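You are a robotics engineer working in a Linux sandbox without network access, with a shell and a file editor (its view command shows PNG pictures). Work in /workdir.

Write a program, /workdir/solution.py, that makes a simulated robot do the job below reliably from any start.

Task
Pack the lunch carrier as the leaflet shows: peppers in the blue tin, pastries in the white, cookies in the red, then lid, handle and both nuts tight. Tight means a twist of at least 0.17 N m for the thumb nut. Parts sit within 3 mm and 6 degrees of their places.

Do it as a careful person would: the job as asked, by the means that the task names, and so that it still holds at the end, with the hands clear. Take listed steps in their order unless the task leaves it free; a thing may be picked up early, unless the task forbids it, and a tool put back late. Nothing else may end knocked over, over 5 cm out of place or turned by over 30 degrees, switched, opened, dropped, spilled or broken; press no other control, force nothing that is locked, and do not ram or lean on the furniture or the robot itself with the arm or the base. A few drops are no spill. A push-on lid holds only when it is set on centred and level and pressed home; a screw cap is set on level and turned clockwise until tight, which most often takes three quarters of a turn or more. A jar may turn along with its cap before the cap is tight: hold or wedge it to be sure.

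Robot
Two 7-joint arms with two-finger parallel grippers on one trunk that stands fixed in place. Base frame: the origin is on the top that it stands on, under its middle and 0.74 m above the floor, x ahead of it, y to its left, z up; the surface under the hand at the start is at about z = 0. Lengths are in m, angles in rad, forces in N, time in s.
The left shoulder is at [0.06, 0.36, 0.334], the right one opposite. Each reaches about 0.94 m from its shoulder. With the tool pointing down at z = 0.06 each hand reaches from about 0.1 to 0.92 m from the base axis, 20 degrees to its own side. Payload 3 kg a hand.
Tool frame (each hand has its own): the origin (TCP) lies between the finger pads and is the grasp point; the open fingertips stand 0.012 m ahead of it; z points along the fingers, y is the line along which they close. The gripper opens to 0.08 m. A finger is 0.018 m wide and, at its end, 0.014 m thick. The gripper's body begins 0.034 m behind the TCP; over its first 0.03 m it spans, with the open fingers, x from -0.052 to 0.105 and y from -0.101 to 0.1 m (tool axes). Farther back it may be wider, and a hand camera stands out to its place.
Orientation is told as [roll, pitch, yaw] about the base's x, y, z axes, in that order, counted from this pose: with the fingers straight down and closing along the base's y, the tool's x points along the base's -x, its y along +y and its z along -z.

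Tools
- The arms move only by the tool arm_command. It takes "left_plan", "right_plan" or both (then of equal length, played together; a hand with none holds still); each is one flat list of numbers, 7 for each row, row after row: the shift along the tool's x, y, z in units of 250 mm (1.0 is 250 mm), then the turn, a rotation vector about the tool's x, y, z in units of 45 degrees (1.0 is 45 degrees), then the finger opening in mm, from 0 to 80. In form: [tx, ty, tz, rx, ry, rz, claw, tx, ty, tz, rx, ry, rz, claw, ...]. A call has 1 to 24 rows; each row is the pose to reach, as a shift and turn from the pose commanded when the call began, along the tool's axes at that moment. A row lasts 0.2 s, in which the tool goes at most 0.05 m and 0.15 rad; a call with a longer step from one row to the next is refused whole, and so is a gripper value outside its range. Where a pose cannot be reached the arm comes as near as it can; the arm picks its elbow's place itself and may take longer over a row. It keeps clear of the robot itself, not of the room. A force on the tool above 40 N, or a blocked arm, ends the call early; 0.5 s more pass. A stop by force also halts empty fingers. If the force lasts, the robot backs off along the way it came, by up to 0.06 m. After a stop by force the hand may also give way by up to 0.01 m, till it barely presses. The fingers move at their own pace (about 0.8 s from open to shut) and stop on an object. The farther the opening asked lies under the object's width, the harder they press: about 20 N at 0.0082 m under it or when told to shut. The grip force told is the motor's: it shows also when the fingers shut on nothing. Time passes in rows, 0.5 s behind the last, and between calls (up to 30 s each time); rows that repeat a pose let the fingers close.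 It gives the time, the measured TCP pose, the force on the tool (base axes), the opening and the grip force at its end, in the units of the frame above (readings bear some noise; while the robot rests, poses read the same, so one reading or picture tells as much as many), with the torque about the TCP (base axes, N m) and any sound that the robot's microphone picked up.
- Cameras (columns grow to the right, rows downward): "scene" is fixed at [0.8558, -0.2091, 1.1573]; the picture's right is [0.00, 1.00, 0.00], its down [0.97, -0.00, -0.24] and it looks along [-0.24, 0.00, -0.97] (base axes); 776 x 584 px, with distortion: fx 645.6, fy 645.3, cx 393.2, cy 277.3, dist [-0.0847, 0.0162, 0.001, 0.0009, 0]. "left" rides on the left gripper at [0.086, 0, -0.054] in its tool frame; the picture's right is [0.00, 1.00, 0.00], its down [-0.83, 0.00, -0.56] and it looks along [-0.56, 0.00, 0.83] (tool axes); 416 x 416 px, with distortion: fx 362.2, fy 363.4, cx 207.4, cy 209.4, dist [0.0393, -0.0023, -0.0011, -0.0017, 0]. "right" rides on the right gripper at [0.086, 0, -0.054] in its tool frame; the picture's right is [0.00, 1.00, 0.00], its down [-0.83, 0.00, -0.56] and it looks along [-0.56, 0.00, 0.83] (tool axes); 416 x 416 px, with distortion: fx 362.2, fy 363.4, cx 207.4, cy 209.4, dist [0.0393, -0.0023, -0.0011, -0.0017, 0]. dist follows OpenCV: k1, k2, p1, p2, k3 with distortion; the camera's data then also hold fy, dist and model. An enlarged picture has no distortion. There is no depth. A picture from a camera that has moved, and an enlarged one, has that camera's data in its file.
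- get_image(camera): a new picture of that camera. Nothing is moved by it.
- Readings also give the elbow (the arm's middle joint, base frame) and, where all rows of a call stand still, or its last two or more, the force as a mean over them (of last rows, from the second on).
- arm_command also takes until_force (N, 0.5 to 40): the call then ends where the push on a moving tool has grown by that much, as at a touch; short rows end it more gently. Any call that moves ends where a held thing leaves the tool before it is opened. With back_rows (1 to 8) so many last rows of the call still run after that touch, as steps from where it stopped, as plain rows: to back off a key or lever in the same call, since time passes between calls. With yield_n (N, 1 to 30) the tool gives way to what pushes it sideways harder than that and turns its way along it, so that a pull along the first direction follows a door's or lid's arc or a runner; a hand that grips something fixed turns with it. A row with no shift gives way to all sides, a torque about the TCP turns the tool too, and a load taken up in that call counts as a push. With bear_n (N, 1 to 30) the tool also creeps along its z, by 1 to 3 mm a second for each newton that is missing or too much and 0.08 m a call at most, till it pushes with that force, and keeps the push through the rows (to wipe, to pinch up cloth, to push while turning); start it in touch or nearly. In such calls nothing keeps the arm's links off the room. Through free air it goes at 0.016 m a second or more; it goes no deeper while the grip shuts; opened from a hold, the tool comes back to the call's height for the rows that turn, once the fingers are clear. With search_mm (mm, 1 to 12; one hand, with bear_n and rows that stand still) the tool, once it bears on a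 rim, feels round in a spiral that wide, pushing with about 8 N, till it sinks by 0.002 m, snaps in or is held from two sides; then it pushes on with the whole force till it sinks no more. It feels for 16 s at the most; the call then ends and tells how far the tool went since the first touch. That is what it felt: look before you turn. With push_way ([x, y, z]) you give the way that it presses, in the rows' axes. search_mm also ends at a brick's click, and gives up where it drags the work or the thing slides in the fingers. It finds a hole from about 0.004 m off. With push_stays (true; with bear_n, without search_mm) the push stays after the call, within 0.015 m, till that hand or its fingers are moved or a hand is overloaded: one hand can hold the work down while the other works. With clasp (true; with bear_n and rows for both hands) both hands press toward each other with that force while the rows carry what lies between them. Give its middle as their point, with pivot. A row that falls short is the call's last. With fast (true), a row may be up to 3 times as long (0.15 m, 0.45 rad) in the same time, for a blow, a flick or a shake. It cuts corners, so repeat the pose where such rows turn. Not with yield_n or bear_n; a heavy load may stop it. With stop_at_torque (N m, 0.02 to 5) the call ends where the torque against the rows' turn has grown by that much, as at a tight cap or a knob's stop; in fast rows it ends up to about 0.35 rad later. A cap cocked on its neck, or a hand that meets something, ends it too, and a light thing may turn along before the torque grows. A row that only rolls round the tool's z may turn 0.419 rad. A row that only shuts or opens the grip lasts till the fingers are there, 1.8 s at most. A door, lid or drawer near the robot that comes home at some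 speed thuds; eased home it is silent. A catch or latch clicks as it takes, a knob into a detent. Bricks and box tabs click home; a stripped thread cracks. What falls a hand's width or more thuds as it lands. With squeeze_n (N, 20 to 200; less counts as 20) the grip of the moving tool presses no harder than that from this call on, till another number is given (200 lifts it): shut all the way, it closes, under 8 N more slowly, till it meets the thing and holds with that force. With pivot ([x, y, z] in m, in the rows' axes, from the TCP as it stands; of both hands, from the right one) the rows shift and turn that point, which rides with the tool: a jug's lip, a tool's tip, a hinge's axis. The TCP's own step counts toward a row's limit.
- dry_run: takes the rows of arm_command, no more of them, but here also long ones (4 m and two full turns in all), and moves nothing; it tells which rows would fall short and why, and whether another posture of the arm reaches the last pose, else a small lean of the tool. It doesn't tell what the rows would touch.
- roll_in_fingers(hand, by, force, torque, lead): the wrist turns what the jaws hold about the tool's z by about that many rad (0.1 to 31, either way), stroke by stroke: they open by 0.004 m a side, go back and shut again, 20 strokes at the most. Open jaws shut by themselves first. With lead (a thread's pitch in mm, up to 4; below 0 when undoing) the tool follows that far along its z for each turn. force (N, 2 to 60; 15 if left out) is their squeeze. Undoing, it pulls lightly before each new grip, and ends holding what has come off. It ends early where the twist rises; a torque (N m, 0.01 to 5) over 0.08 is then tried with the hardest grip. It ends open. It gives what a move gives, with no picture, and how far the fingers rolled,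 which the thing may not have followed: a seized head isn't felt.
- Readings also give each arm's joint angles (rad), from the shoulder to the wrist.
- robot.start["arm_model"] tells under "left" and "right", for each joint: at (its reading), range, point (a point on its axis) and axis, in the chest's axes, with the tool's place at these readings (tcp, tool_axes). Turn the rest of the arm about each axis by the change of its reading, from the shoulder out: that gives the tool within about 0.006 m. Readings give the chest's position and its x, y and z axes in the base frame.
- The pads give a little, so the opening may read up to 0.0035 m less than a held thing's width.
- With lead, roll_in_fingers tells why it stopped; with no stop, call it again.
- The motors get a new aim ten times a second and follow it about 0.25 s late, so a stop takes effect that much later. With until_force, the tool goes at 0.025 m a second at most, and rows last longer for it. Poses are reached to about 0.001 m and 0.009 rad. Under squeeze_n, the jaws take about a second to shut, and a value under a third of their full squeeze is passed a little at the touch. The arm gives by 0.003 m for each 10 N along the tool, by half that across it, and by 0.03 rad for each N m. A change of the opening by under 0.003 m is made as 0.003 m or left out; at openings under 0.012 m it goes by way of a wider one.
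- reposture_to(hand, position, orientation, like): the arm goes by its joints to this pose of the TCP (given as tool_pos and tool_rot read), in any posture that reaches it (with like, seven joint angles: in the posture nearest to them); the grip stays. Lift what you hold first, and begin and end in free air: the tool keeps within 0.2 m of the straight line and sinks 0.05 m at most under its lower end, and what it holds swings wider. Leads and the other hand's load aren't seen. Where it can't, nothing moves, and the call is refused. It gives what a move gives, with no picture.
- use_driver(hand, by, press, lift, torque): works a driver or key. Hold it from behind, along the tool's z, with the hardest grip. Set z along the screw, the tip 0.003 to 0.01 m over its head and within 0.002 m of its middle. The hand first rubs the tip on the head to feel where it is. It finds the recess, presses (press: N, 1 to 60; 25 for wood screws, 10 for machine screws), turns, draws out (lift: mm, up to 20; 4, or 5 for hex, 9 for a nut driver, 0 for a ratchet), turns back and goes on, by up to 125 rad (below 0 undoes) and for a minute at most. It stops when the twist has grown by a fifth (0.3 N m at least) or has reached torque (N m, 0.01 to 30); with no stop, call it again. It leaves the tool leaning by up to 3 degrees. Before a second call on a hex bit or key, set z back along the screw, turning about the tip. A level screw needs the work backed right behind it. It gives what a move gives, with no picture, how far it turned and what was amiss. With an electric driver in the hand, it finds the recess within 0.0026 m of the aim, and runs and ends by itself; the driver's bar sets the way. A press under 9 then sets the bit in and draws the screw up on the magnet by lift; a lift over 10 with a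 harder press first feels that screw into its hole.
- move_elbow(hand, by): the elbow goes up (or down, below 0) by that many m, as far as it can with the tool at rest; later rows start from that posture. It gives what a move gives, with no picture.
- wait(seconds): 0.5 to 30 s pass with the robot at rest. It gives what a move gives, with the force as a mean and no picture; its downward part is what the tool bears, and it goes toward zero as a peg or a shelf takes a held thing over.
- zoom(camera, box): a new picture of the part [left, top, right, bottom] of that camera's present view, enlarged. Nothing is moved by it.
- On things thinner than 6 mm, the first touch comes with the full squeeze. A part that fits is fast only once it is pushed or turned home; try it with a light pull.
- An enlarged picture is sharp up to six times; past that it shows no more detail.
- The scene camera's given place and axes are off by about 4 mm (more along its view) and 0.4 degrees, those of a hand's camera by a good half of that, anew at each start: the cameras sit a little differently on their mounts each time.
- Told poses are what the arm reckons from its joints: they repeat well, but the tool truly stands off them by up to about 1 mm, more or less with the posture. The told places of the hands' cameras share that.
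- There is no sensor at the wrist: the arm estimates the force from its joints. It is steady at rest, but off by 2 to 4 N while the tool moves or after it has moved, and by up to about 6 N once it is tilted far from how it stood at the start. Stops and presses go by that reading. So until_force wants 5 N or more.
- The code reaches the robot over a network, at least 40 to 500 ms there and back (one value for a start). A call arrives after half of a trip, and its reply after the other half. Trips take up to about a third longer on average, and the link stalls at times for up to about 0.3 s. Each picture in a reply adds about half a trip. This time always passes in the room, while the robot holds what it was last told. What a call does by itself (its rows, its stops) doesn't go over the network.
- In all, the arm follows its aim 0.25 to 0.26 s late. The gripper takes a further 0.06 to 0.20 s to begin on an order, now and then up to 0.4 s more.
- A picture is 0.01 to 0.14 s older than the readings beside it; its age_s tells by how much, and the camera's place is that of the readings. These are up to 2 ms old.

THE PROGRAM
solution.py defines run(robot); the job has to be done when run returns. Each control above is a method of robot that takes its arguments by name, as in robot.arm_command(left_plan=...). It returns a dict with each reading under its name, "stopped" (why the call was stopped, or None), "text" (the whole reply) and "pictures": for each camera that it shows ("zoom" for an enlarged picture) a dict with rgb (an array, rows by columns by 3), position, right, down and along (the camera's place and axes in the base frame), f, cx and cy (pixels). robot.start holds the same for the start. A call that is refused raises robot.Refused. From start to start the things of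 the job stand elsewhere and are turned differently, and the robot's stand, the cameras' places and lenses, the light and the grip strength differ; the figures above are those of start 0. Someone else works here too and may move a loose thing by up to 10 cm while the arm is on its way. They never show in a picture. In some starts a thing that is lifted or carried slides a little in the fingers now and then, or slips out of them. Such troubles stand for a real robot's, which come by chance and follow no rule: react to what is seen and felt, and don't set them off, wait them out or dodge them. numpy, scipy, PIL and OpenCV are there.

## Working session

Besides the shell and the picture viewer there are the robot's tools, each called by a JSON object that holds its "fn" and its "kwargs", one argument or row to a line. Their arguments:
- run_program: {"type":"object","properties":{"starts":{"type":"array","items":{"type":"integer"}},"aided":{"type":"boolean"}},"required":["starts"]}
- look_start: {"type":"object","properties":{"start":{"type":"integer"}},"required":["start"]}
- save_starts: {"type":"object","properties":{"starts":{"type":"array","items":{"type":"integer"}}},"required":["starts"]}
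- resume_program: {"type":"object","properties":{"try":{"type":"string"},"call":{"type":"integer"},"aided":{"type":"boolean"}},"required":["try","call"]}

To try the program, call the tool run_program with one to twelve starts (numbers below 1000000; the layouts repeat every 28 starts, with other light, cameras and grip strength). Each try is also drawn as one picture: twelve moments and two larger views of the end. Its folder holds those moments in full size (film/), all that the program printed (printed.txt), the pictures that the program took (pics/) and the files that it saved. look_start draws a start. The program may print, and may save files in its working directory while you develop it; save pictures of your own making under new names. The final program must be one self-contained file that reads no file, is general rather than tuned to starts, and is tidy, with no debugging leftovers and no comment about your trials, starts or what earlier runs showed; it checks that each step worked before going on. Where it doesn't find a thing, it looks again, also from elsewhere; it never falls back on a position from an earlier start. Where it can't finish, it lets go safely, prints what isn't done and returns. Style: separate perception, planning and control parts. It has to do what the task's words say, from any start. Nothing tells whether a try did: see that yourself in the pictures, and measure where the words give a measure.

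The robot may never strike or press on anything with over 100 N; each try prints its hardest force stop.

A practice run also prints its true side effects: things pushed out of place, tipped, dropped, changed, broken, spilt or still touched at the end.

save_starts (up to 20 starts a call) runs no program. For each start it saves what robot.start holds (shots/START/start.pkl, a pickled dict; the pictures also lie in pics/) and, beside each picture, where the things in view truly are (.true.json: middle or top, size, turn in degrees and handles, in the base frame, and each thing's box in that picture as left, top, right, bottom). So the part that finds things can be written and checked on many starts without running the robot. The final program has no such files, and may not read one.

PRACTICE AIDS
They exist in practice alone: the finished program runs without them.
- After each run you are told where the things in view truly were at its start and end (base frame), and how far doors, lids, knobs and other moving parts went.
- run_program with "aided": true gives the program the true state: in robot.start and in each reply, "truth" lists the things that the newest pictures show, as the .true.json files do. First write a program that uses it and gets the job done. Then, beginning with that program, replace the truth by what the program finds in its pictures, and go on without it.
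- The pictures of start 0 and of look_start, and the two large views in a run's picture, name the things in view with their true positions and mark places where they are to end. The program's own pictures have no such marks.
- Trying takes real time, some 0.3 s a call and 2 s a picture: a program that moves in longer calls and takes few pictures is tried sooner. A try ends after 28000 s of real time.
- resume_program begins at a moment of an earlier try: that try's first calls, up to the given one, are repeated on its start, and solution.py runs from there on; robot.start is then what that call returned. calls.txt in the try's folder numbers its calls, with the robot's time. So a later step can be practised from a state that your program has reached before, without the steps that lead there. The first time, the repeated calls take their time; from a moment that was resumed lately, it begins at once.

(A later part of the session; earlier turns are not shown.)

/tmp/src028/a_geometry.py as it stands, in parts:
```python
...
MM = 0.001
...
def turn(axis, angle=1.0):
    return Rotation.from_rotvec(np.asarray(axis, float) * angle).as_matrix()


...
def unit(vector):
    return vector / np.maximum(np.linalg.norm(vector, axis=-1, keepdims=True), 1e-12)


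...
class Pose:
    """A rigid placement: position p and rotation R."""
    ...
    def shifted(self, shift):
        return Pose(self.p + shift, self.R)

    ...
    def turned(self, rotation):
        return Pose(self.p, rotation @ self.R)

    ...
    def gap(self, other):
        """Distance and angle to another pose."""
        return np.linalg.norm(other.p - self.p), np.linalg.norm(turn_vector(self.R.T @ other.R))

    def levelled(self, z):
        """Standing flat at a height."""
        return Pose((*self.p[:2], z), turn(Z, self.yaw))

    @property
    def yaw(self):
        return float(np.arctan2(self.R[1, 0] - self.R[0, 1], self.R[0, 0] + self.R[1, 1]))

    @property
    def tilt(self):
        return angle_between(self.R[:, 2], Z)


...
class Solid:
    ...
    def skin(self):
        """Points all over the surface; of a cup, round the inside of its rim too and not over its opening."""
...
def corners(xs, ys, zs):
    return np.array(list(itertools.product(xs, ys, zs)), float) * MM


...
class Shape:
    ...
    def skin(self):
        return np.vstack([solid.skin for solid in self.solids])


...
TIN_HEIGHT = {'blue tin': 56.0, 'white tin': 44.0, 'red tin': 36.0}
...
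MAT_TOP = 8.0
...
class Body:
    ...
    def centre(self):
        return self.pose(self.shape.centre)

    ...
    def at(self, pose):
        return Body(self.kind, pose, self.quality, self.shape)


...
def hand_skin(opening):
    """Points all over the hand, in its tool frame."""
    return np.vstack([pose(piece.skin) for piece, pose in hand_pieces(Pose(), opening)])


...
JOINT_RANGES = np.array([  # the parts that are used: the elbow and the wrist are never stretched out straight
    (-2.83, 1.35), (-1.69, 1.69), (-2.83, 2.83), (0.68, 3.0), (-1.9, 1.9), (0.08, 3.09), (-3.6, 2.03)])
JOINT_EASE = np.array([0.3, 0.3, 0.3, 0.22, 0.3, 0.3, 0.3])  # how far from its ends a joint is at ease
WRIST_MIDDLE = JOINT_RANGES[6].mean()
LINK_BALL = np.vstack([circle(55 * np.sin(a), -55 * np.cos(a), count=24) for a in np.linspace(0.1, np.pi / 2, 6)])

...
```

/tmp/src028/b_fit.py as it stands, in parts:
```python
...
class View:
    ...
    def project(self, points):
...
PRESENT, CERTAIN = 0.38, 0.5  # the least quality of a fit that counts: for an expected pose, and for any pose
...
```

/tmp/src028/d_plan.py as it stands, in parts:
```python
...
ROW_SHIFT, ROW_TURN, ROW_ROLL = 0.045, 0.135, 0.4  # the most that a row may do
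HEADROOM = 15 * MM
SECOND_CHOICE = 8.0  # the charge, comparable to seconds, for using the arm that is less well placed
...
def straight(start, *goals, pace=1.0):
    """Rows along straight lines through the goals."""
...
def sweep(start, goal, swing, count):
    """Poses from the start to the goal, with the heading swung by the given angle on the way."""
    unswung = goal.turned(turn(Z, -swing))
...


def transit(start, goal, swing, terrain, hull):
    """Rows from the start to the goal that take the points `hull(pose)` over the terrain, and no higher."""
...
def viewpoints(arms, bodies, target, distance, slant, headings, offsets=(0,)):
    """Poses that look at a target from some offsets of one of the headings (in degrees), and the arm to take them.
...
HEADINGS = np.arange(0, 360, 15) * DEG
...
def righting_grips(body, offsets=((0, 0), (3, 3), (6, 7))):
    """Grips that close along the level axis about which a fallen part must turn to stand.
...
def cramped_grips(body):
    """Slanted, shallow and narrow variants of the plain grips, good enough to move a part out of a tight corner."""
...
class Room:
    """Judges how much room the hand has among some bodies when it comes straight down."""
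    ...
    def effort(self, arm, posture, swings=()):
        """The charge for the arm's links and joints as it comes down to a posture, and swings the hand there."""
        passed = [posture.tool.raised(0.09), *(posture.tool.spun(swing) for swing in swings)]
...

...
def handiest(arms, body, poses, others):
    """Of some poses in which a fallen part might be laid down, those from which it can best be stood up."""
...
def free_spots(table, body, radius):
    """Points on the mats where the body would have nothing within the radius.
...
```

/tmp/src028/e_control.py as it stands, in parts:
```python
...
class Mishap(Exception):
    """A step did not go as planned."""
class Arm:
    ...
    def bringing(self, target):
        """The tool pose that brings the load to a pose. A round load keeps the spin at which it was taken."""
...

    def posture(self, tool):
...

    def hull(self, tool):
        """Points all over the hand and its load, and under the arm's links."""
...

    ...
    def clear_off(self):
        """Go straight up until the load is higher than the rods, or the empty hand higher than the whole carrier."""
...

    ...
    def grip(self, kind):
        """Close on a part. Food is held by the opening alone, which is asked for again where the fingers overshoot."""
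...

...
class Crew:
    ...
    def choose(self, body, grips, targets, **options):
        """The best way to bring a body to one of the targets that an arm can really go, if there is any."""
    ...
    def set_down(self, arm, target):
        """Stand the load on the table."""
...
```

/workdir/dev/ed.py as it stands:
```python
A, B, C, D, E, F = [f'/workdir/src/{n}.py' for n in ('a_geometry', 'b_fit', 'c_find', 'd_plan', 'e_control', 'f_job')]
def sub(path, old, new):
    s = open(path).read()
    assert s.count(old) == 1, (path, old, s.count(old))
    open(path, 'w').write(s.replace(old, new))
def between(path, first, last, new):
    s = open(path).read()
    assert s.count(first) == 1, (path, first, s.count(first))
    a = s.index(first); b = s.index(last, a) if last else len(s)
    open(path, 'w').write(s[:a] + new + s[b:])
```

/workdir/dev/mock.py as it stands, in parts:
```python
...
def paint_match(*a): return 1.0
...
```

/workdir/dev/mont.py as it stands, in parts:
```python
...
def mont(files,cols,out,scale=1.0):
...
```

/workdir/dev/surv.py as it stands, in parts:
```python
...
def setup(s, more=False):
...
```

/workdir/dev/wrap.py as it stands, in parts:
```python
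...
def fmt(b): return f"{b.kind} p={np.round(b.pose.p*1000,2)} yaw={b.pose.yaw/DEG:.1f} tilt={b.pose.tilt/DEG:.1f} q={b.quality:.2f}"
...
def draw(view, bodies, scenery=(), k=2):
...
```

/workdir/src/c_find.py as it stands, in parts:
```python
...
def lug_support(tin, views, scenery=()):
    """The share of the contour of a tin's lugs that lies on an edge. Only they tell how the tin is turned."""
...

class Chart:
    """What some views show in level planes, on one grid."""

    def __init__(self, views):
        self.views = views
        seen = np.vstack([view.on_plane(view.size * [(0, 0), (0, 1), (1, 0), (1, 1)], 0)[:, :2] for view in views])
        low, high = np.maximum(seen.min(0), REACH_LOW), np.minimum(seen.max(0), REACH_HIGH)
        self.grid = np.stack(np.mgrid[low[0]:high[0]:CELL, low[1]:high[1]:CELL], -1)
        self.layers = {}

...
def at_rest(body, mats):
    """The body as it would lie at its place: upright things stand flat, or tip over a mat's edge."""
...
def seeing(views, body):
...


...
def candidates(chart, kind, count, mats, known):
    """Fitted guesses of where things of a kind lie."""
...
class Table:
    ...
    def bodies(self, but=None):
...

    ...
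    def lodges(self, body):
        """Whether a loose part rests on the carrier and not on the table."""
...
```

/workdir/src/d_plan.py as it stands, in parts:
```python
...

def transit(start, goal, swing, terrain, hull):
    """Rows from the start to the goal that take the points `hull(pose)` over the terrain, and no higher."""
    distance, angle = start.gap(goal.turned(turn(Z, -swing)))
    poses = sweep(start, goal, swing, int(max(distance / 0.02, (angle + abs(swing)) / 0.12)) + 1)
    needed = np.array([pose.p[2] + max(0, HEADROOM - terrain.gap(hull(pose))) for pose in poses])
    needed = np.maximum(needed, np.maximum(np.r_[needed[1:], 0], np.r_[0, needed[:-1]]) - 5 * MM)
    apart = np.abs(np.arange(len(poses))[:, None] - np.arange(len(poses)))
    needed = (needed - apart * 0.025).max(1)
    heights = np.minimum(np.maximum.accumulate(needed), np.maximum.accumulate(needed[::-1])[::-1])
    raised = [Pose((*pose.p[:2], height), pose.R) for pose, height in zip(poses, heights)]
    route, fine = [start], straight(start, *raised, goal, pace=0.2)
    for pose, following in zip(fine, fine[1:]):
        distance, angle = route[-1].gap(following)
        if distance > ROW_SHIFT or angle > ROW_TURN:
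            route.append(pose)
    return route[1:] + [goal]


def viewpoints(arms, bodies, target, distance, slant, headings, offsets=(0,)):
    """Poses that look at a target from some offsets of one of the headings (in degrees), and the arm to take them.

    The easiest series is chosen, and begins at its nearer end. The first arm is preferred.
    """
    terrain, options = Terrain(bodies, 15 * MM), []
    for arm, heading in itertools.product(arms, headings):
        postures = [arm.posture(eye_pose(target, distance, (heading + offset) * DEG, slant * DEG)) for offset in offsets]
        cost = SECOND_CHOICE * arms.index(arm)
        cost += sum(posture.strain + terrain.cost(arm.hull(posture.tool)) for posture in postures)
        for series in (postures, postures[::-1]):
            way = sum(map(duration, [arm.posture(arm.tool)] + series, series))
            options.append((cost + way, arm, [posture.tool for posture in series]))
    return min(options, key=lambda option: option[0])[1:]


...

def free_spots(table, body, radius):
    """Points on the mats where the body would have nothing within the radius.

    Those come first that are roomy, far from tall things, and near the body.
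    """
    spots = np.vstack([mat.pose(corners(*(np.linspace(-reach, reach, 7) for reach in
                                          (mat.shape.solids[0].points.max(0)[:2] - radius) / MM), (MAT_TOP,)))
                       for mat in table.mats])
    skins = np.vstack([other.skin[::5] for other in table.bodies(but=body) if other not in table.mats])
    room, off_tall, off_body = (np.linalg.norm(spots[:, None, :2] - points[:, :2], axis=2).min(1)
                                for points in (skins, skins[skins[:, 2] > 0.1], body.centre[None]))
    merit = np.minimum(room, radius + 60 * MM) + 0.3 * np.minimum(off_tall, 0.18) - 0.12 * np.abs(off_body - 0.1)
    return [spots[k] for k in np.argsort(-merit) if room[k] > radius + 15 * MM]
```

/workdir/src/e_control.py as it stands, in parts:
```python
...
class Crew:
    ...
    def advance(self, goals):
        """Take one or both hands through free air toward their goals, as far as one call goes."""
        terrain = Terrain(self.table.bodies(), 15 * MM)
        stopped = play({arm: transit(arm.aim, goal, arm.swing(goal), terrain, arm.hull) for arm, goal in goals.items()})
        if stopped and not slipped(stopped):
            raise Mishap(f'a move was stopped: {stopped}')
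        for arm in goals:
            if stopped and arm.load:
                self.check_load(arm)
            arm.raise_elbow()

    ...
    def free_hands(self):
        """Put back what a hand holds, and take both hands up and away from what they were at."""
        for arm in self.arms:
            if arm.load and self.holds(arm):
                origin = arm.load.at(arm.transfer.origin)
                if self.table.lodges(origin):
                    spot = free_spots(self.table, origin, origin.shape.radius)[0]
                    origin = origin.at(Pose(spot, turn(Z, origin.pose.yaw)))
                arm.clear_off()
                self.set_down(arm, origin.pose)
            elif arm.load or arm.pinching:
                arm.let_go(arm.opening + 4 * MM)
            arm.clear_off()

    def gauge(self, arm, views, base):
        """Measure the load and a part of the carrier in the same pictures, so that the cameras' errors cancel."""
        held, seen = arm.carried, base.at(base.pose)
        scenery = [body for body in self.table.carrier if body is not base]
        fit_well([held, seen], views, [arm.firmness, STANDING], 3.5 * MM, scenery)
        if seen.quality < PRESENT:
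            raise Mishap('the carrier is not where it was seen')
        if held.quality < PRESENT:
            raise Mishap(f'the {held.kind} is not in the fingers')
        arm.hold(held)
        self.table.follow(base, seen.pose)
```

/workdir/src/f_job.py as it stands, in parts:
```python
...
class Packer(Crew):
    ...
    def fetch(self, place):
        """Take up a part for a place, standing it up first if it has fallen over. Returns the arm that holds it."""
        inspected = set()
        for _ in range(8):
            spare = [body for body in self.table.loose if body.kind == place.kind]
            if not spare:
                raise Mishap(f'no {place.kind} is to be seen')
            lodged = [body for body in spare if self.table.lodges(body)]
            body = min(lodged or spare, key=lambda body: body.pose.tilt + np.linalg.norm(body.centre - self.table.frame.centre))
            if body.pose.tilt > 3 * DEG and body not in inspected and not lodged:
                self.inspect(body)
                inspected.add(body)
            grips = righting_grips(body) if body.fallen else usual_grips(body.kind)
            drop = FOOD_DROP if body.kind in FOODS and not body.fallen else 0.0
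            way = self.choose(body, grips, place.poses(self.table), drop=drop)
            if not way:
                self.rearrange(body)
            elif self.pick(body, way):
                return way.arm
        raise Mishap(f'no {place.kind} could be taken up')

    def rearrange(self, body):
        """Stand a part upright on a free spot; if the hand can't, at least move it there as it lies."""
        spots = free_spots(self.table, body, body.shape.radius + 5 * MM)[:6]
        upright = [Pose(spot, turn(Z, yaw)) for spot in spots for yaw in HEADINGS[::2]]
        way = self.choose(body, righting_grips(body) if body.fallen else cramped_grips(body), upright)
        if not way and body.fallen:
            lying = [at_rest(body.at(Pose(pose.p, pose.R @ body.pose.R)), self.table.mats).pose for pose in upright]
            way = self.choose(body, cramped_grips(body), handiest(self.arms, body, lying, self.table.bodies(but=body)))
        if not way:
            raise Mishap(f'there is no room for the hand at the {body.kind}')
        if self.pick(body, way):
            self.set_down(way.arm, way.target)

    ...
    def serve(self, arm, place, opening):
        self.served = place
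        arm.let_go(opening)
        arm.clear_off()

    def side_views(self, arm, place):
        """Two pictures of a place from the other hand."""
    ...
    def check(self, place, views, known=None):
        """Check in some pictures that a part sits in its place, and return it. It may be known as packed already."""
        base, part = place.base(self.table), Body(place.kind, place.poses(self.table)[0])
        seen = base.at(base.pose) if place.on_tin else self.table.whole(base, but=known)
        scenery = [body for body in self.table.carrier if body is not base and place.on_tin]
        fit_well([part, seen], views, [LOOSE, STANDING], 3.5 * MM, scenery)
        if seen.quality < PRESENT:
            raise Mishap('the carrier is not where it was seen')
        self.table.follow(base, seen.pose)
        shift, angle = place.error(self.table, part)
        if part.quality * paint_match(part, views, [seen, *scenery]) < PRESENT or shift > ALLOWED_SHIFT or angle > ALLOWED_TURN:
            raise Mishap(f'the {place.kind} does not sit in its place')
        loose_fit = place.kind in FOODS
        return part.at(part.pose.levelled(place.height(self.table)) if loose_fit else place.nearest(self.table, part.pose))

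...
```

View /tmp/a.jpg

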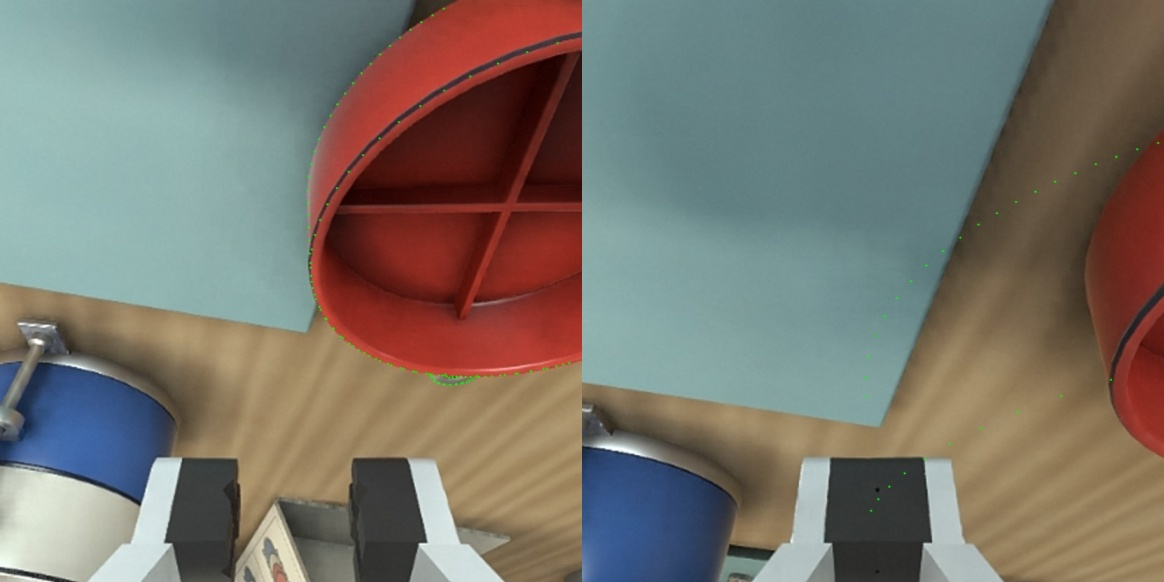

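```bash
cd /workdir; ls v/det*; cat dev/mock.py
```

```text
v/det0.pkl
v/det1.pkl
v/det10.pkl
v/det11.pkl
v/det12.pkl
v/det13.pkl
v/det14.pkl
v/det15.pkl
v/det16.pkl
v/det2.pkl
v/det20.pkl
v/det22.pkl
v/det25.pkl
v/det26.pkl
v/det3.pkl
v/det4.pkl
v/det5.pkl
v/det6.pkl
v/det7.pkl
v/det8.pkl
v/det9.pkl
"""kinematic mock with min-norm IK: python3 dev/mock.py start"""
import sys, pickle, os, json, glob
sys.path.insert(0, '/workdir/dev'); import fk as FK
os.makedirs(f'/tmp/mock/{sys.argv[1]}', exist_ok=True); os.chdir(f'/tmp/mock/{sys.argv[1]}')
src = ''.join(open(f).read() for f in sorted(glob.glob('/workdir/src/[a-z]_*.py')))
exec(compile(src, 'all', 'exec'))
s = sys.argv[1]
DET = pickle.load(open(f'/workdir/v/det{s}.pkl', 'rb'))
def fit(bodies, views, *a, **k):
    for b in bodies: b.quality = 0.9
def fit_well(bodies, *a, **k): fit(bodies, None)
def paint_match(*a): return 1.0
TABLE = []
def _lc(self, views):
    if not self.carrier:
        for k, v in DET.items(): setattr(self, k, [Body(t[0], Pose(t[1], t[2])) for t in v])
        TABLE.append(self)
    return True
Table.locate_fixtures = lambda self, v: True; Table.locate_carrier = _lc; Table.locate_parts = lambda self, v: True
Crew.inspect = lambda self, body: self.look_round(body.centre, 0.24 + body.shape.radius)
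Arm.stroke = lambda self, m, f=Arm.stroke: (f(self, m), 1)[1]
Arm.twist = lambda self, m: 1
STOP_AT, STATE = int(sys.argv[2]) if len(sys.argv) > 2 else 99, None
exec(compile(open('/workdir/dev/wrap.py').read().replace("cv2.imwrite(", "0 and (").replace("pickle.dump(", "0 and ("), 'wrap', 'exec'))
MODEL = {k: {n: np.array(v, float) for n, v in FK.S['arm_model'][k].items()} for k in ('left', 'right')}
RANGE = MODEL['left']['range']
def rod(axis, a):
    K = np.array([[0, -axis[2], axis[1]], [axis[2], 0, -axis[0]], [-axis[1], axis[0], 0]]) / np.linalg.norm(axis)
    return np.eye(3) + np.sin(a) * K + (1 - np.cos(a)) * K @ K
def fk(side, q):
    m = MODEL[side]; R, p = np.eye(3), np.array([0, 0, 0.334]); pts, axes = [], []
    for i in range(7):
        pts.append(R @ m['point'][i] + p); axes.append(R @ m['axis'][i])
        r = rod(m['axis'][i], q[i] - m['at'][i]); p = p + R @ (m['point'][i] - r @ m['point'][i]); R = R @ r
    return np.array(pts), np.array(axes), Pose(R @ m['tcp'] + p, Rotation.from_matrix(R @ m['tool_axes'].T).as_matrix())
def follow(side, q, pose, null=None):
    for it in range(12):
        pts, ax, t = fk(side, q)
        e = np.r_[pose.p - t.p, turn_vector(pose.R @ t.R.T)]
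        if np.abs(e).max() < 1e-4 and (it or null is None): break
        J = np.vstack([np.cross(ax, t.p - pts).T, ax.T]); W = np.ones(7)
        for _ in range(3):
            Jp = (J * W).T @ np.linalg.inv((J * W) @ J.T + 1e-4 * np.eye(6)); dq = Jp @ e
            if null is not None and not it: dq = dq + (np.eye(7) - Jp @ J) @ null
            dq *= min(1, 0.12 / np.abs(dq).max())
            over = (q + dq < RANGE[:, 0]) | (q + dq > RANGE[:, 1])
            if not over.any(): break
            W[over] = 0
        q = np.clip(q + dq, RANGE[:, 0], RANGE[:, 1])
    return q, np.abs(e).max() < 3e-3
BALL = np.vstack([LINK_BALL])
def links(side, q):
    p, a, t = fk(side, q)
    m = [np.linspace(p[0], p[2], 6)[1:], p[3] + np.outer((-.055, 0, .055), a[3]), np.linspace(p[4], p[4] + 0.384 * a[4] * (1 if side == 'left' else -1), 8), p[4] + np.outer((-.032, .032), a[5])]
    return (np.vstack(m)[:, None] + BALL).reshape(-1, 3)
STATS = dict(elbow=0, hinge=0, link=1, hand=1, repost=0)
class Robot:
    class Refused(Exception): pass
    def __init__(self):
        self.start = pickle.load(open(f'/workdir/shots/{s}/start.pkl', 'rb'))
        self.t = 0; self.w = dict(left=0.08, right=0.08)
        self.q = {k: np.array(self.start[f'{k}_joint angles']) for k in self.w}
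        self.pose = {k: Pose(self.start[f'{k}_tool_pos'], DOWN) for k in self.w}
        self.tall = None
    def reply(self):
        r = dict(self.start, time_s=self.t, stopped=None, text='')
        for k in self.w:
            r[f'{k}_tool_pos'] = self.pose[k].p; r[f'{k}_tool_rot'] = Rotation.from_matrix(self.pose[k].R @ DOWN).as_euler('xyz'); r[f'{k}_gripper_width'] = max(self.w[k], 0.004); r[f'{k}_gripper_force'] = 20 * (self.w[k] == 0)
            r[f'{k}_joint angles'] = self.q[k].round(3).tolist()
        return r
    def arm_command(self, **kw):
        tall = Terrain([Body(t[0], Pose(t[1], t[2])) for t in DET['fixtures'] if t[0] == 'leaflet'] + (TABLE[0].carrier if TABLE else []), 6 * MM)
        for k in self.w:
            if f'{k}_plan' in kw:
                rows = np.array(kw[f'{k}_plan']).reshape(-1, 7); assert len(rows) <= 24
                base = last = self.pose[k]; worst = 1; short = 0; hand = 1
                for row in rows:
                    new = base @ Pose(row[:3] * 0.25, turn(row[3:6], 45 * DEG)); d, a = last.gap(new); last = new
                    assert d <= 0.05 and a <= 0.15 or d < 0.002 and a < 0.419, (d, a)
                    self.q[k], ok = follow(k, self.q[k], new); self.w[k] = row[6] * MM
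                    self.pose[k] = new if ok else fk(k, self.q[k])[2]; short += not ok
                    worst = min(worst, tall.gap(links(k, self.q[k])))
                    if new.p[0] < 0.42 and new.p[1] > -0.15: hand = min(hand, tall.gap(self.pose[k](hand_skin(0.04)[::3]) ))
                    STATS['hinge'] = max(STATS['hinge'], abs(np.sin(self.q[k][1]) * np.sin(self.q[k][2])))
                STATS['link'] = min(STATS['link'], worst)
                if worst < 0.005: print(f'[{CALLS[0]}] LINK', k, round(worst / MM), self.q[k], new.p)
                if hand < 0 and np.linalg.norm((new.p - TABLE[0].frame.pose.p)[:2]) > 0.1: print(f'[{CALLS[0]}] HAND', k, round(hand / MM), new.p)
                if short: print(f'[{CALLS[0]}] SHORT', k, short, self.q[k], new.p)
                self.t += (0.5 + 0.2 * len(rows)) / (('left_plan' in kw) + ('right_plan' in kw))
                if kw.get('until_force'): self.t += base.gap(new)[0] / 0.025
        d = np.linalg.norm(self.pose['left'].p - self.pose['right'].p)
        if d < 0.2: print(f'[{CALLS[0]}] CLOSE', d)
        return self.reply()
    def move_elbow(self, hand, by):
        q = self.q[hand]; STATS['elbow'] += 1; self.t += 1.2
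        for _ in range(8):
            tries = [follow(hand, q, self.pose[hand], np.eye(7)[2] * d) for d in (-0.1, 0.1)]
            q = max([q] + [t for t, ok in tries if ok], key=lambda t: fk(hand, t)[0][3][2])
        self.q[hand] = q
        return self.reply()
    def reposture_to(self, hand, position, orientation, like):
        self.q[hand] = np.array(like); STATS['repost'] += 1; self.t += 6
        return self.reply()
    def dry_run(self, **kw):
        (name, rows), = kw.items(); k = name[:-5]; q = self.q[k]; last = self.pose[k]
        for n, row in enumerate(np.reshape(rows, (-1, 7))):
            new = self.pose[k] @ Pose(row[:3] * 0.25, turn(row[3:6], 45 * DEG))
            for share in (0.33, 0.67, 1): q, ok = follow(k, q, last.toward(new, share))
            last = new
            if not ok: return dict(text=f'fall short row {n} {q} {new.p}')
        return dict(text='ok')
    def get_image(self, camera): return dict(self.reply(), pictures=self.start['pictures'])
    def zoom(self, camera, box): return dict(self.reply(), pictures={'zoom': self.start['pictures'][camera]})
    def wait(self, seconds): return self.reply()
t0 = time.process_time(); run(Robot()); print('start', s, 'cpu', round(time.process_time() - t0), {k: round(float(v), 3) for k, v in STATS.items()})
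```

```bash
cd /workdir; cat /tmp/surv2.txt | cut -c1-200; grep -hE "fit[0-9]+ gauge" runs/02[578]*/log.txt | python3 -c "
import sys,re
R={}
for l in sys.stdin:
    k=re.search(r'\| ([a-z ]+) p=',l).group(1); q=float(re.search(r'q=([\d.]+)',l).group(1)); p=float(re.search(r'paint ([\d.]+)',l).group(1))
    R.setdefault(k,[]).append((round(q*p,2),p))
for k,v in R.items(): print(k,len(v),sorted(v)[:5])
"; grep -n "def corner" -A4 src/a_geometry.py
```

```text
022_start0@32 True cpu 24 nut 0.61,0.27 t34 q0.72
022_start0@140 True cpu 22 nut 0.61,0.27 t35 q0.79
blue tin 12 [(0.59, 1.0), (0.62, 1.0), (0.63, 1.0), (0.65, 1.0), (0.66, 1.0)]
pepper 48 [(0.6, 1.0), (0.62, 1.0), (0.62, 1.0), (0.62, 1.0), (0.65, 1.0)]
white tin 11 [(0.42, 1.0), (0.49, 1.0), (0.53, 1.0), (0.55, 1.0), (0.56, 1.0)]
pastry 21 [(0.51, 1.0), (0.56, 1.0), (0.59, 1.0), (0.61, 1.0), (0.62, 1.0)]
red tin 10 [(0.59, 1.0), (0.6, 1.0), (0.6, 1.0), (0.63, 1.0), (0.64, 1.0)]
cookie 39 [(0.57, 1.0), (0.67, 1.0), (0.69, 1.0), (0.69, 1.0), (0.7, 1.0)]
lid 9 [(0.59, 1.0), (0.65, 1.0), (0.65, 1.0), (0.69, 1.0), (0.71, 1.0)]
handle 8 [(0.59, 1.0), (0.59, 1.0), (0.62, 1.0), (0.62, 1.0), (0.64, 1.0)]
nut 19 [(0.72, 1.0), (0.72, 1.0), (0.73, 0.96), (0.75, 1.0), (0.76, 1.0)]
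179:def corners(xs, ys, zs):
180-    return np.array(list(itertools.product(xs, ys, zs)), float) * MM
181-
182-
183-def ring(radius, z, x=0.0):
--
380:def corner(side, other, opposite):
381-    """A triangle's angle between two of its sides."""
382-    return np.arccos(np.clip((side ** 2 + other ** 2 - opposite ** 2) / (2 * side * other), -1, 1))
383-
384-
```

```bash
cd /workdir; cat > /tmp/e2.py <<'E'
import sys; sys.path.insert(0,'/workdir/dev')
from ed import *
sub(A, '(0.68, 3.0)', '(0.85, 3.0)')
sub(A, 'JOINT_EASE = np.array([0.3, 0.3, 0.3, 0.22, 0.3, 0.3, 0.3])', 'JOINT_EASE = np.array([0.3, 0.3, 0.3, 0.2, 0.3, 0.3, 0.3])')
sub(A, "WRIST_MIDDLE = JOINT_RANGES[6].mean()\n", "EASY_REACH = 0.69  # from the shoulder to the forearm's end\nWRIST_MIDDLE = JOINT_RANGES[6].mean()\n")
sub(A, '''    @property
    def strain(self):''', '''    @property
    def eased(self):
        """The tool's pose, drawn toward the shoulder if the arm has to stretch for it."""
        span = self.wrist - self.shoulder
        return self.tool.shifted(-unit(span * (1, 1, 0)) * max(0.0, np.linalg.norm(span) - EASY_REACH))

    @property
    def strain(self):''')
between(D, 'def transit(', 'def viewpoints(', '''def transit(arm, goal, terrain):
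    """Rows that take an arm from its last aim to the goal: over the terrain and no higher, and within easy reach."""
    start, swing = arm.aim, arm.swing(goal)
    distance, angle = start.gap(goal.turned(turn(Z, -swing)))
    poses = sweep(start, goal, swing, int(max(distance / 0.02, (angle + abs(swing)) / 0.12)) + 1)
    poses[1:-1] = [arm.posture(pose).eased for pose in poses[1:-1]]
    needed = np.array([pose.p[2] + max(0, HEADROOM - terrain.gap(arm.hull(pose))) for pose in poses])
    needed = np.maximum(needed, np.maximum(np.r_[needed[1:], 0], np.r_[0, needed[:-1]]) - 5 * MM)
    apart = np.abs(np.arange(len(poses))[:, None] - np.arange(len(poses)))
    needed = (needed - apart * 0.025).max(1)
    heights = np.minimum(np.maximum.accumulate(needed), np.maximum.accumulate(needed[::-1])[::-1])
    raised = [Pose((*pose.p[:2], height), pose.R) for pose, height in zip(poses, heights)]
    raised[1:-1] = [arm.posture(pose).eased for pose in raised[1:-1]]
    route, fine = [start], straight(start, *raised, goal, pace=0.2)
    for pose, following in zip(fine, fine[1:]):
        distance, angle = route[-1].gap(following)
        if distance > ROW_SHIFT or angle > ROW_TURN:
            route.append(pose)
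    return route[1:] + [goal]


''')
sub(E, "transit(arm.aim, goal, arm.swing(goal), terrain, arm.hull)", "transit(arm, goal, terrain)")
between(D, 'def free_spots(', None, '''def free_poses(table, body):
    """Poses in which a part may be put down on a mat, upright or fallen as it is now, with nothing near it.

    The spots are preferred that are roomy, far from tall things, and near the part.
    """
    radius = body.shape.radius + 5 * MM
    spots = np.vstack([mat.pose(corners(*(np.linspace(-reach, reach, 7) for reach in
                                          (mat.shape.solids[0].points.max(0)[:2] - radius) / MM), (MAT_TOP,)))
                       for mat in table.mats])
    skins = np.vstack([other.skin[::5] for other in table.bodies(but=body) if other not in table.mats])
    room, off_tall, off_body = (np.linalg.norm(spots[:, None, :2] - points[:, :2], axis=2).min(1)
                                for points in (skins, skins[skins[:, 2] > 0.1], body.centre[None]))
    merit = np.minimum(room, radius + 60 * MM) + 0.3 * np.minimum(off_tall, 0.18) - 0.12 * np.abs(off_body - 0.1)
    spots = [spots[k] for k in np.argsort(-merit) if room[k] > radius + 15 * MM][:6]
    return [at_rest(body.at(Pose(spot, turn(Z, yaw) @ body.pose.R)), table.mats).pose
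            for spot in spots for yaw in HEADINGS[::2]]


def return_pose(arm, table):
    """Where to put an arm's load down again: where it came from, unless a free spot is much easier for the hand."""
    room, part = Room(table.bodies()), arm.load.at(arm.transfer.origin)

    def cost(target):
        tool = arm.bringing(target)
        hand = room.cost(tool(hand_skin(arm.transfer.grip.wide)) + Z * 2 * MM)
        return hand + room.effort(arm, arm.posture(tool)) + (0 if target is part.pose else SECOND_CHOICE)

    return min(([] if table.lodges(part) else [part.pose]) + free_poses(table, part), key=cost)
''')
sub(E, '''                origin = arm.load.at(arm.transfer.origin)
                if self.table.lodges(origin):
                    spot = free_spots(self.table, origin, origin.shape.radius)[0]
                    origin = origin.at(Pose(spot, turn(Z, origin.pose.yaw)))
                arm.clear_off()
                self.set_down(arm, origin.pose)
''', '''                arm.clear_off()
                self.set_down(arm, return_pose(arm, self.table))
''')
between(F, '        spots = free_spots(', '        if not way:\n            raise Mishap(f\'there is no room for the hand at the {body.kind}', '''        spots = free_poses(self.table, body)
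        upright = [Pose((*pose.p[:2], MAT_TOP * MM), turn(Z, pose.yaw)) for pose in spots]
        way = self.choose(body, righting_grips(body) if body.fallen else cramped_grips(body), upright)
        if not way and body.fallen:
            way = self.choose(body, cramped_grips(body), handiest(self.arms, body, spots, self.table.bodies(but=body)))
''')
sub(C, '''class Chart:
''', '''def shows(body, views, scenery=()):
    """Whether a fitted body is really there: by its edges, its colours and, if it is a tin, its lugs."""
    turned_right = body.kind not in TIN_HEIGHT or lug_support(body, views, scenery) > 0.25
    return turned_right and body.quality * paint_match(body, views, scenery) > PRESENT


class Chart:
''')
sub(E, '''        if held.quality < PRESENT:
            raise Mishap(f'the {held.kind} is not in the fingers')
''', '''        if not shows(held, views, [seen, *scenery]):
            raise Mishap(f'the {held.kind} is not held as was thought')
''')
sub(F, "if part.quality * paint_match(part, views, [seen, *scenery]) < PRESENT or shift", "if not shows(part, views, [seen, *scenery]) or shift")
E
python3 /tmp/e2.py; grep -n "def yaw" -A5 src/a_geometry.py; sed -i 's/^def paint_match(\*a): return 1.0/def paint_match(*a): return 1.0\ndef lug_support(*a): return 1.0/' dev/mock.py; python3 dev/det.py runs/028_start18 runs/027_start17 runs/027_start27 runs/028_start2 runs/028_start16 runs/028_start6; cat /tmp/surv2.txt | cut -c1-200
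```

```text
104:    def yaw(self):
105-        return float(np.arctan2(self.R[1, 0] - self.R[0, 1], self.R[0, 0] + self.R[1, 1]))
106-
107-    @property
108-    def tilt(self):
109-        return angle_between(self.R[:, 2], Z)
18 21 nuts [(527, 217, 0), (412, 170, 0)] pepper err 0.9 yaw 0.0 tilt 80/86
17 21 nuts [(531, 212, 0), (624, 286, 0)] 
27 21 nuts [(393, 185, 0), (632, 81, 0)] red tin err 2.6 yaw 0.5 tilt 7/5
2 20 nuts [(470, 117, 0), (517, 270, 21)] pepper err 125.5 yaw 0.0 tilt 0/86
16 21 nuts [(569, 287, 0), (484, 108, 0)] blue tin err 2.9 yaw -0.4 tilt 0/0; white tin err 4.2 yaw -0.9 tilt 0/0; red tin err 4.0 yaw 0.5 tilt 6/5; lid err 3.8 yaw 0.0 tilt 0/0
6 21 nuts [(634, 288, 0), (536, 147, 0)] blue tin err 3.0 yaw -0.2 tilt 0/0; white tin err 2.9 yaw 0.9 tilt 0/0
022_start0@32 True cpu 24 nut 0.61,0.27 t34 q0.72
022_start0@140 True cpu 22 nut 0.61,0.27 t35 q0.79
022_start10@22 True cpu 25 nut 0.64,0.38 t95 q0.80
022_start13@23 True cpu 28 nut 0.59,0.27 t100 q0.71
022_start13@203 True cpu 14 nut 0.60,0.27 t12 q0.71
022_start13@226 True cpu 15 nut 0.60,0.28 t7 q0.71
```

```bash
cd /workdir; python3 dev/det.py runs/024_start2; sleep 540; cat /tmp/surv2.txt | cut -c1-200 | tail -n +7
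```

```text
2 21 nuts [(470, 116, 0), (516, 270, 21)] 
022_start13@249 True cpu 13 nut 0.60,0.28 t8 q0.72
022_start22@23 True cpu 24 nut 0.64,0.16 t104 q0.82
022_start22@248 True cpu 13 nut 0.64,0.16 t99 q0.69
022_start22@305 True cpu 14 nut 0.64,0.16 t99 q0.70
022_start22@362 True cpu 13 nut 0.64,0.16 t99 q0.69
024_start11@24 True cpu 25 nut 0.56,0.15 t0 q0.51
024_start12@24 False cpu 23 pepper MISSING at [ 0.669 -0.049  0.029] tilt 0
024_start14@24 True cpu 19 
024_start15@25 True cpu 21 
024_start16@24 True cpu 25 pepper err 2.6 yaw 0.0 tilt 88/86 q0.46
024_start2@34 False cpu 21 pepper MISSING at [ 0.656 -0.1    0.019] tilt 86; nut 0.52,0.27 t29 q0.74
024_start3@25 True cpu 23 nut 0.63,0.15 t105 q0.81
024_start4@25 True cpu 22 pepper err 2.6 yaw 0.0 tilt 86/86 q0.43; nut 0.62,0.27 t22 q0.71
024_start5@24 True cpu 18 pepper err 1.5 yaw 0.0 tilt 79/86 q0.41; nut 0.63,0.22 t101 q0.81
024_start6@25 True cpu 20 
024_start7@24 True cpu 19 nut 0.62,0.27 t24 q0.74
024_start9@24 True cpu 26 
025_start11@24 True cpu 22 nut 0.56,0.15 t0 q0.52
025_start11@254 True cpu 21 nut 0.26,-0.67 t110 q0.57
025_start11@382 True cpu 13 nut 0.64,0.40 t85 q0.58
025_start11@449 True cpu 10 nut 0.53,0.27 t87 q0.58
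025_start13@24 True cpu 24 nut 0.59,0.27 t19 q0.74
025_start13@197 True cpu 12 nut 0.43,0.24 t112 q0.75; nut 0.59,0.27 t16 q0.71
025_start13@224 True cpu 11 nut 0.59,0.27 t101 q0.72
025_start13@247 True cpu 13 nut 0.59,0.27 t19 q0.72
025_start13@402 True cpu 7 nut 0.60,0.28 t7 q0.72
025_start13@418 True cpu 9 nut 0.43,0.24 t112 q0.75; nut 0.60,0.27 t14 q0.71
025_start13@433 True cpu 8 nut 0.59,0.27 t19 q0.72
025_start14@24 True cpu 21 
025_start22@25 True cpu 21 nut 0.64,0.16 t104 q0.81
025_start22@251 False cpu 11 cookie MISSING at [-14.108  19.595 -60.729] tilt 0; nut 0.64,0.17 t94 q0.65
025_start22@279 False cpu 12 cookie MISSING at [-14.108  19.595 -60.729] tilt 0
025_start22@326 False cpu 10 cookie MISSING at [-14.108  19.595 -60.729] tilt 0
025_start22@348 False cpu 10 cookie MISSING at [-14.108  19.595 -60.729] tilt 0; nut 0.64,0.17 t96 q0.66
025_start22@370 False cpu 9 cookie MISSING at [-14.108  19.595 -60.729] tilt 0
027_start13@24 True cpu 23 nut 0.59,0.27 t20 q0.74
027_start13@384 True cpu 1 nut 0.44,-0.79 t113 q0.84
027_start13@399 True cpu 1 nut 0.63,-0.07 t105 q0.59
027_start13@416 True cpu 1 nut 0.25,0.06 t96 q0.39
027_start17@25 True cpu 21 
027_start17@380 True cpu 1 
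027_start22@25 True cpu 21 nut 0.64,0.16 t104 q0.81
027_start22@518 True cpu 0 
027_start22@552 True cpu 0 
027_start22@599 True cpu 0 
027_start27@24 True cpu 18 nut 0.63,0.08 t103 q0.80
027_start27@519 True cpu 0 
028_start16@24 True cpu 19 pepper err 2.5 yaw 0.0 tilt 88/86 q0.46
028_start16@47 True cpu 19 pepper err 2.2 yaw 0.0 tilt 89/86 q0.46
028_start16@249 True cpu 11 
028_start16@274 True cpu 11 
028_start16@375 True cpu 8 
028_start18@25 True cpu 20 pepper err 0.9 yaw 0.0 tilt 80/86 q0.45
028_start2@35 True cpu 20 pepper err 0.5 yaw 0.0 tilt 81/86 q0.44; nut 0.52,0.27 t30 q0.74
028_start2@152 True cpu 15 nut 0.52,0.27 t29 q0.73
028_start2@174 True cpu 16 nut 0.52,0.27 t30 q0.73
028_start2@188 True cpu 16 nut 0.52,0.27 t30 q0.75
028_start2@306 False cpu 12 nut 0.52,0.27 t26 q0.75
028_start2@319 False cpu 11 nut 0.52,0.27 t28 q0.75
028_start2@333 False cpu 11 nut 0.52,0.27 t26 q0.73
028_start2@348 False cpu 12 nut 0.52,0.27 t29 q0.74
028_start6@25 True cpu 18 nut 0.63,0.28 t84 q0.60
```

```bash
cd /workdir; cat > /tmp/d3.py <<'E'
import sys; sys.path.insert(0,'/workdir/dev')
from surv import *
ims=[]
for name, kind, n in (('025_start11@254','nut',2), ('025_start11@382','nut',2), ('027_start13@384','nut',1), ('027_start13@399','nut',1), ('028_start6@25','nut',2), ('024_start2@34','pepper',4)):
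    s = [x for x in S if x['name']==name][0]
    V, T = setup(s); chart = Chart(V)
    C = sorted(candidates(chart, kind, n, T.mats, T.carrier), key=lambda b: -b.quality)
    row = []
    for b in C[:5]:
        W = seeing(V, b); print(name, fmt(b), len(W))
        for v in W[:2]:
            k = 5 if kind == 'nut' else 2
            x, y = (v.project(b.centre)[0]*k).astype(int); row.append(cv2.copyMakeBorder(draw(v, [b], k), 80,80,80,80, 0)[y:y+160, x:x+160])
        row += [np.zeros((160,160,3),np.uint8)] * (-len(row) % 2)
    ims += row + [np.zeros((160,160,3),np.uint8)] * (-len(row) % 10)
mont(ims, 10, '/tmp/a.jpg', 1)
E
python3 /tmp/d3.py
```

```text
025_start11@254 nut p=[632.81 130.25   8.  ] yaw=-0.00 tilt=0.0 q=0.63 3
025_start11@254 nut p=[ 263.34 -674.46   14.38] yaw=101.22 tilt=110.2 q=0.57 2
025_start11@254 nut p=[562.15 148.44   8.  ] yaw=-0.00 tilt=0.0 q=0.47 3
025_start11@254 nut p=[482.1   47.97  20.21] yaw=86.56 tilt=95.2 q=0.46 3
025_start11@254 nut p=[483.76 -29.71  19.79] yaw=98.92 tilt=93.5 q=0.42 3
025_start11@382 nut p=[632.72 130.21   8.  ] yaw=0.00 tilt=0.0 q=0.64 3
025_start11@382 nut p=[639.86 396.32  11.81] yaw=3.04 tilt=85.1 q=0.58 1
025_start11@382 nut p=[562.18 148.46   8.  ] yaw=-0.00 tilt=0.0 q=0.45 3
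025_start11@382 nut p=[481.27  47.54  20.31] yaw=81.51 tilt=94.1 q=0.45 3
025_start11@382 nut p=[483.39 -30.13  19.7 ] yaw=96.81 tilt=93.3 q=0.41 3
027_start13@384 nut p=[ 438.14 -785.99   14.63] yaw=88.78 tilt=113.0 q=0.84 1
027_start13@384 nut p=[246.5   55.96  12.99] yaw=-2.87 tilt=96.8 q=0.38 1
027_start13@384 nut p=[265.99 144.74  12.36] yaw=88.80 tilt=90.6 q=0.17 1
027_start13@399 nut p=[629.73 -73.57  21.72] yaw=90.17 tilt=105.4 q=0.59 2
027_start13@399 nut p=[681.09 311.42  11.89] yaw=89.22 tilt=85.1 q=0.36 2
027_start13@399 nut p=[246.32  56.94  13.  ] yaw=-3.87 tilt=96.9 q=0.36 1
027_start13@399 nut p=[265.9  145.15  12.35] yaw=89.06 tilt=90.6 q=0.17 1
028_start6@25 nut p=[634.15 289.    -0.  ] yaw=-0.00 tilt=0.0 q=0.80 2
028_start6@25 nut p=[536.67 147.61   8.  ] yaw=-0.00 tilt=0.0 q=0.61 3
028_start6@25 nut p=[ 264.62 -673.27   14.47] yaw=105.26 tilt=110.6 q=0.58 2
028_start6@25 nut p=[485.14  54.86   8.  ] yaw=-0.00 tilt=0.0 q=0.39 3
028_start6@25 nut p=[640.57 130.01  21.49] yaw=94.54 tilt=103.6 q=0.21 3
024_start2@34 pepper p=[653.73 287.1   16.75] yaw=90.51 tilt=83.4 q=0.75 2
024_start2@34 pepper p=[654.51 -78.3   17.76] yaw=-84.88 tilt=85.1 q=0.73 2
024_start2@34 pepper p=[656.1   25.21   8.  ] yaw=-0.00 tilt=0.0 q=0.72 2
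024_start2@34 pepper p=[630.41 209.86   8.  ] yaw=0.00 tilt=0.0 q=0.67 2
```

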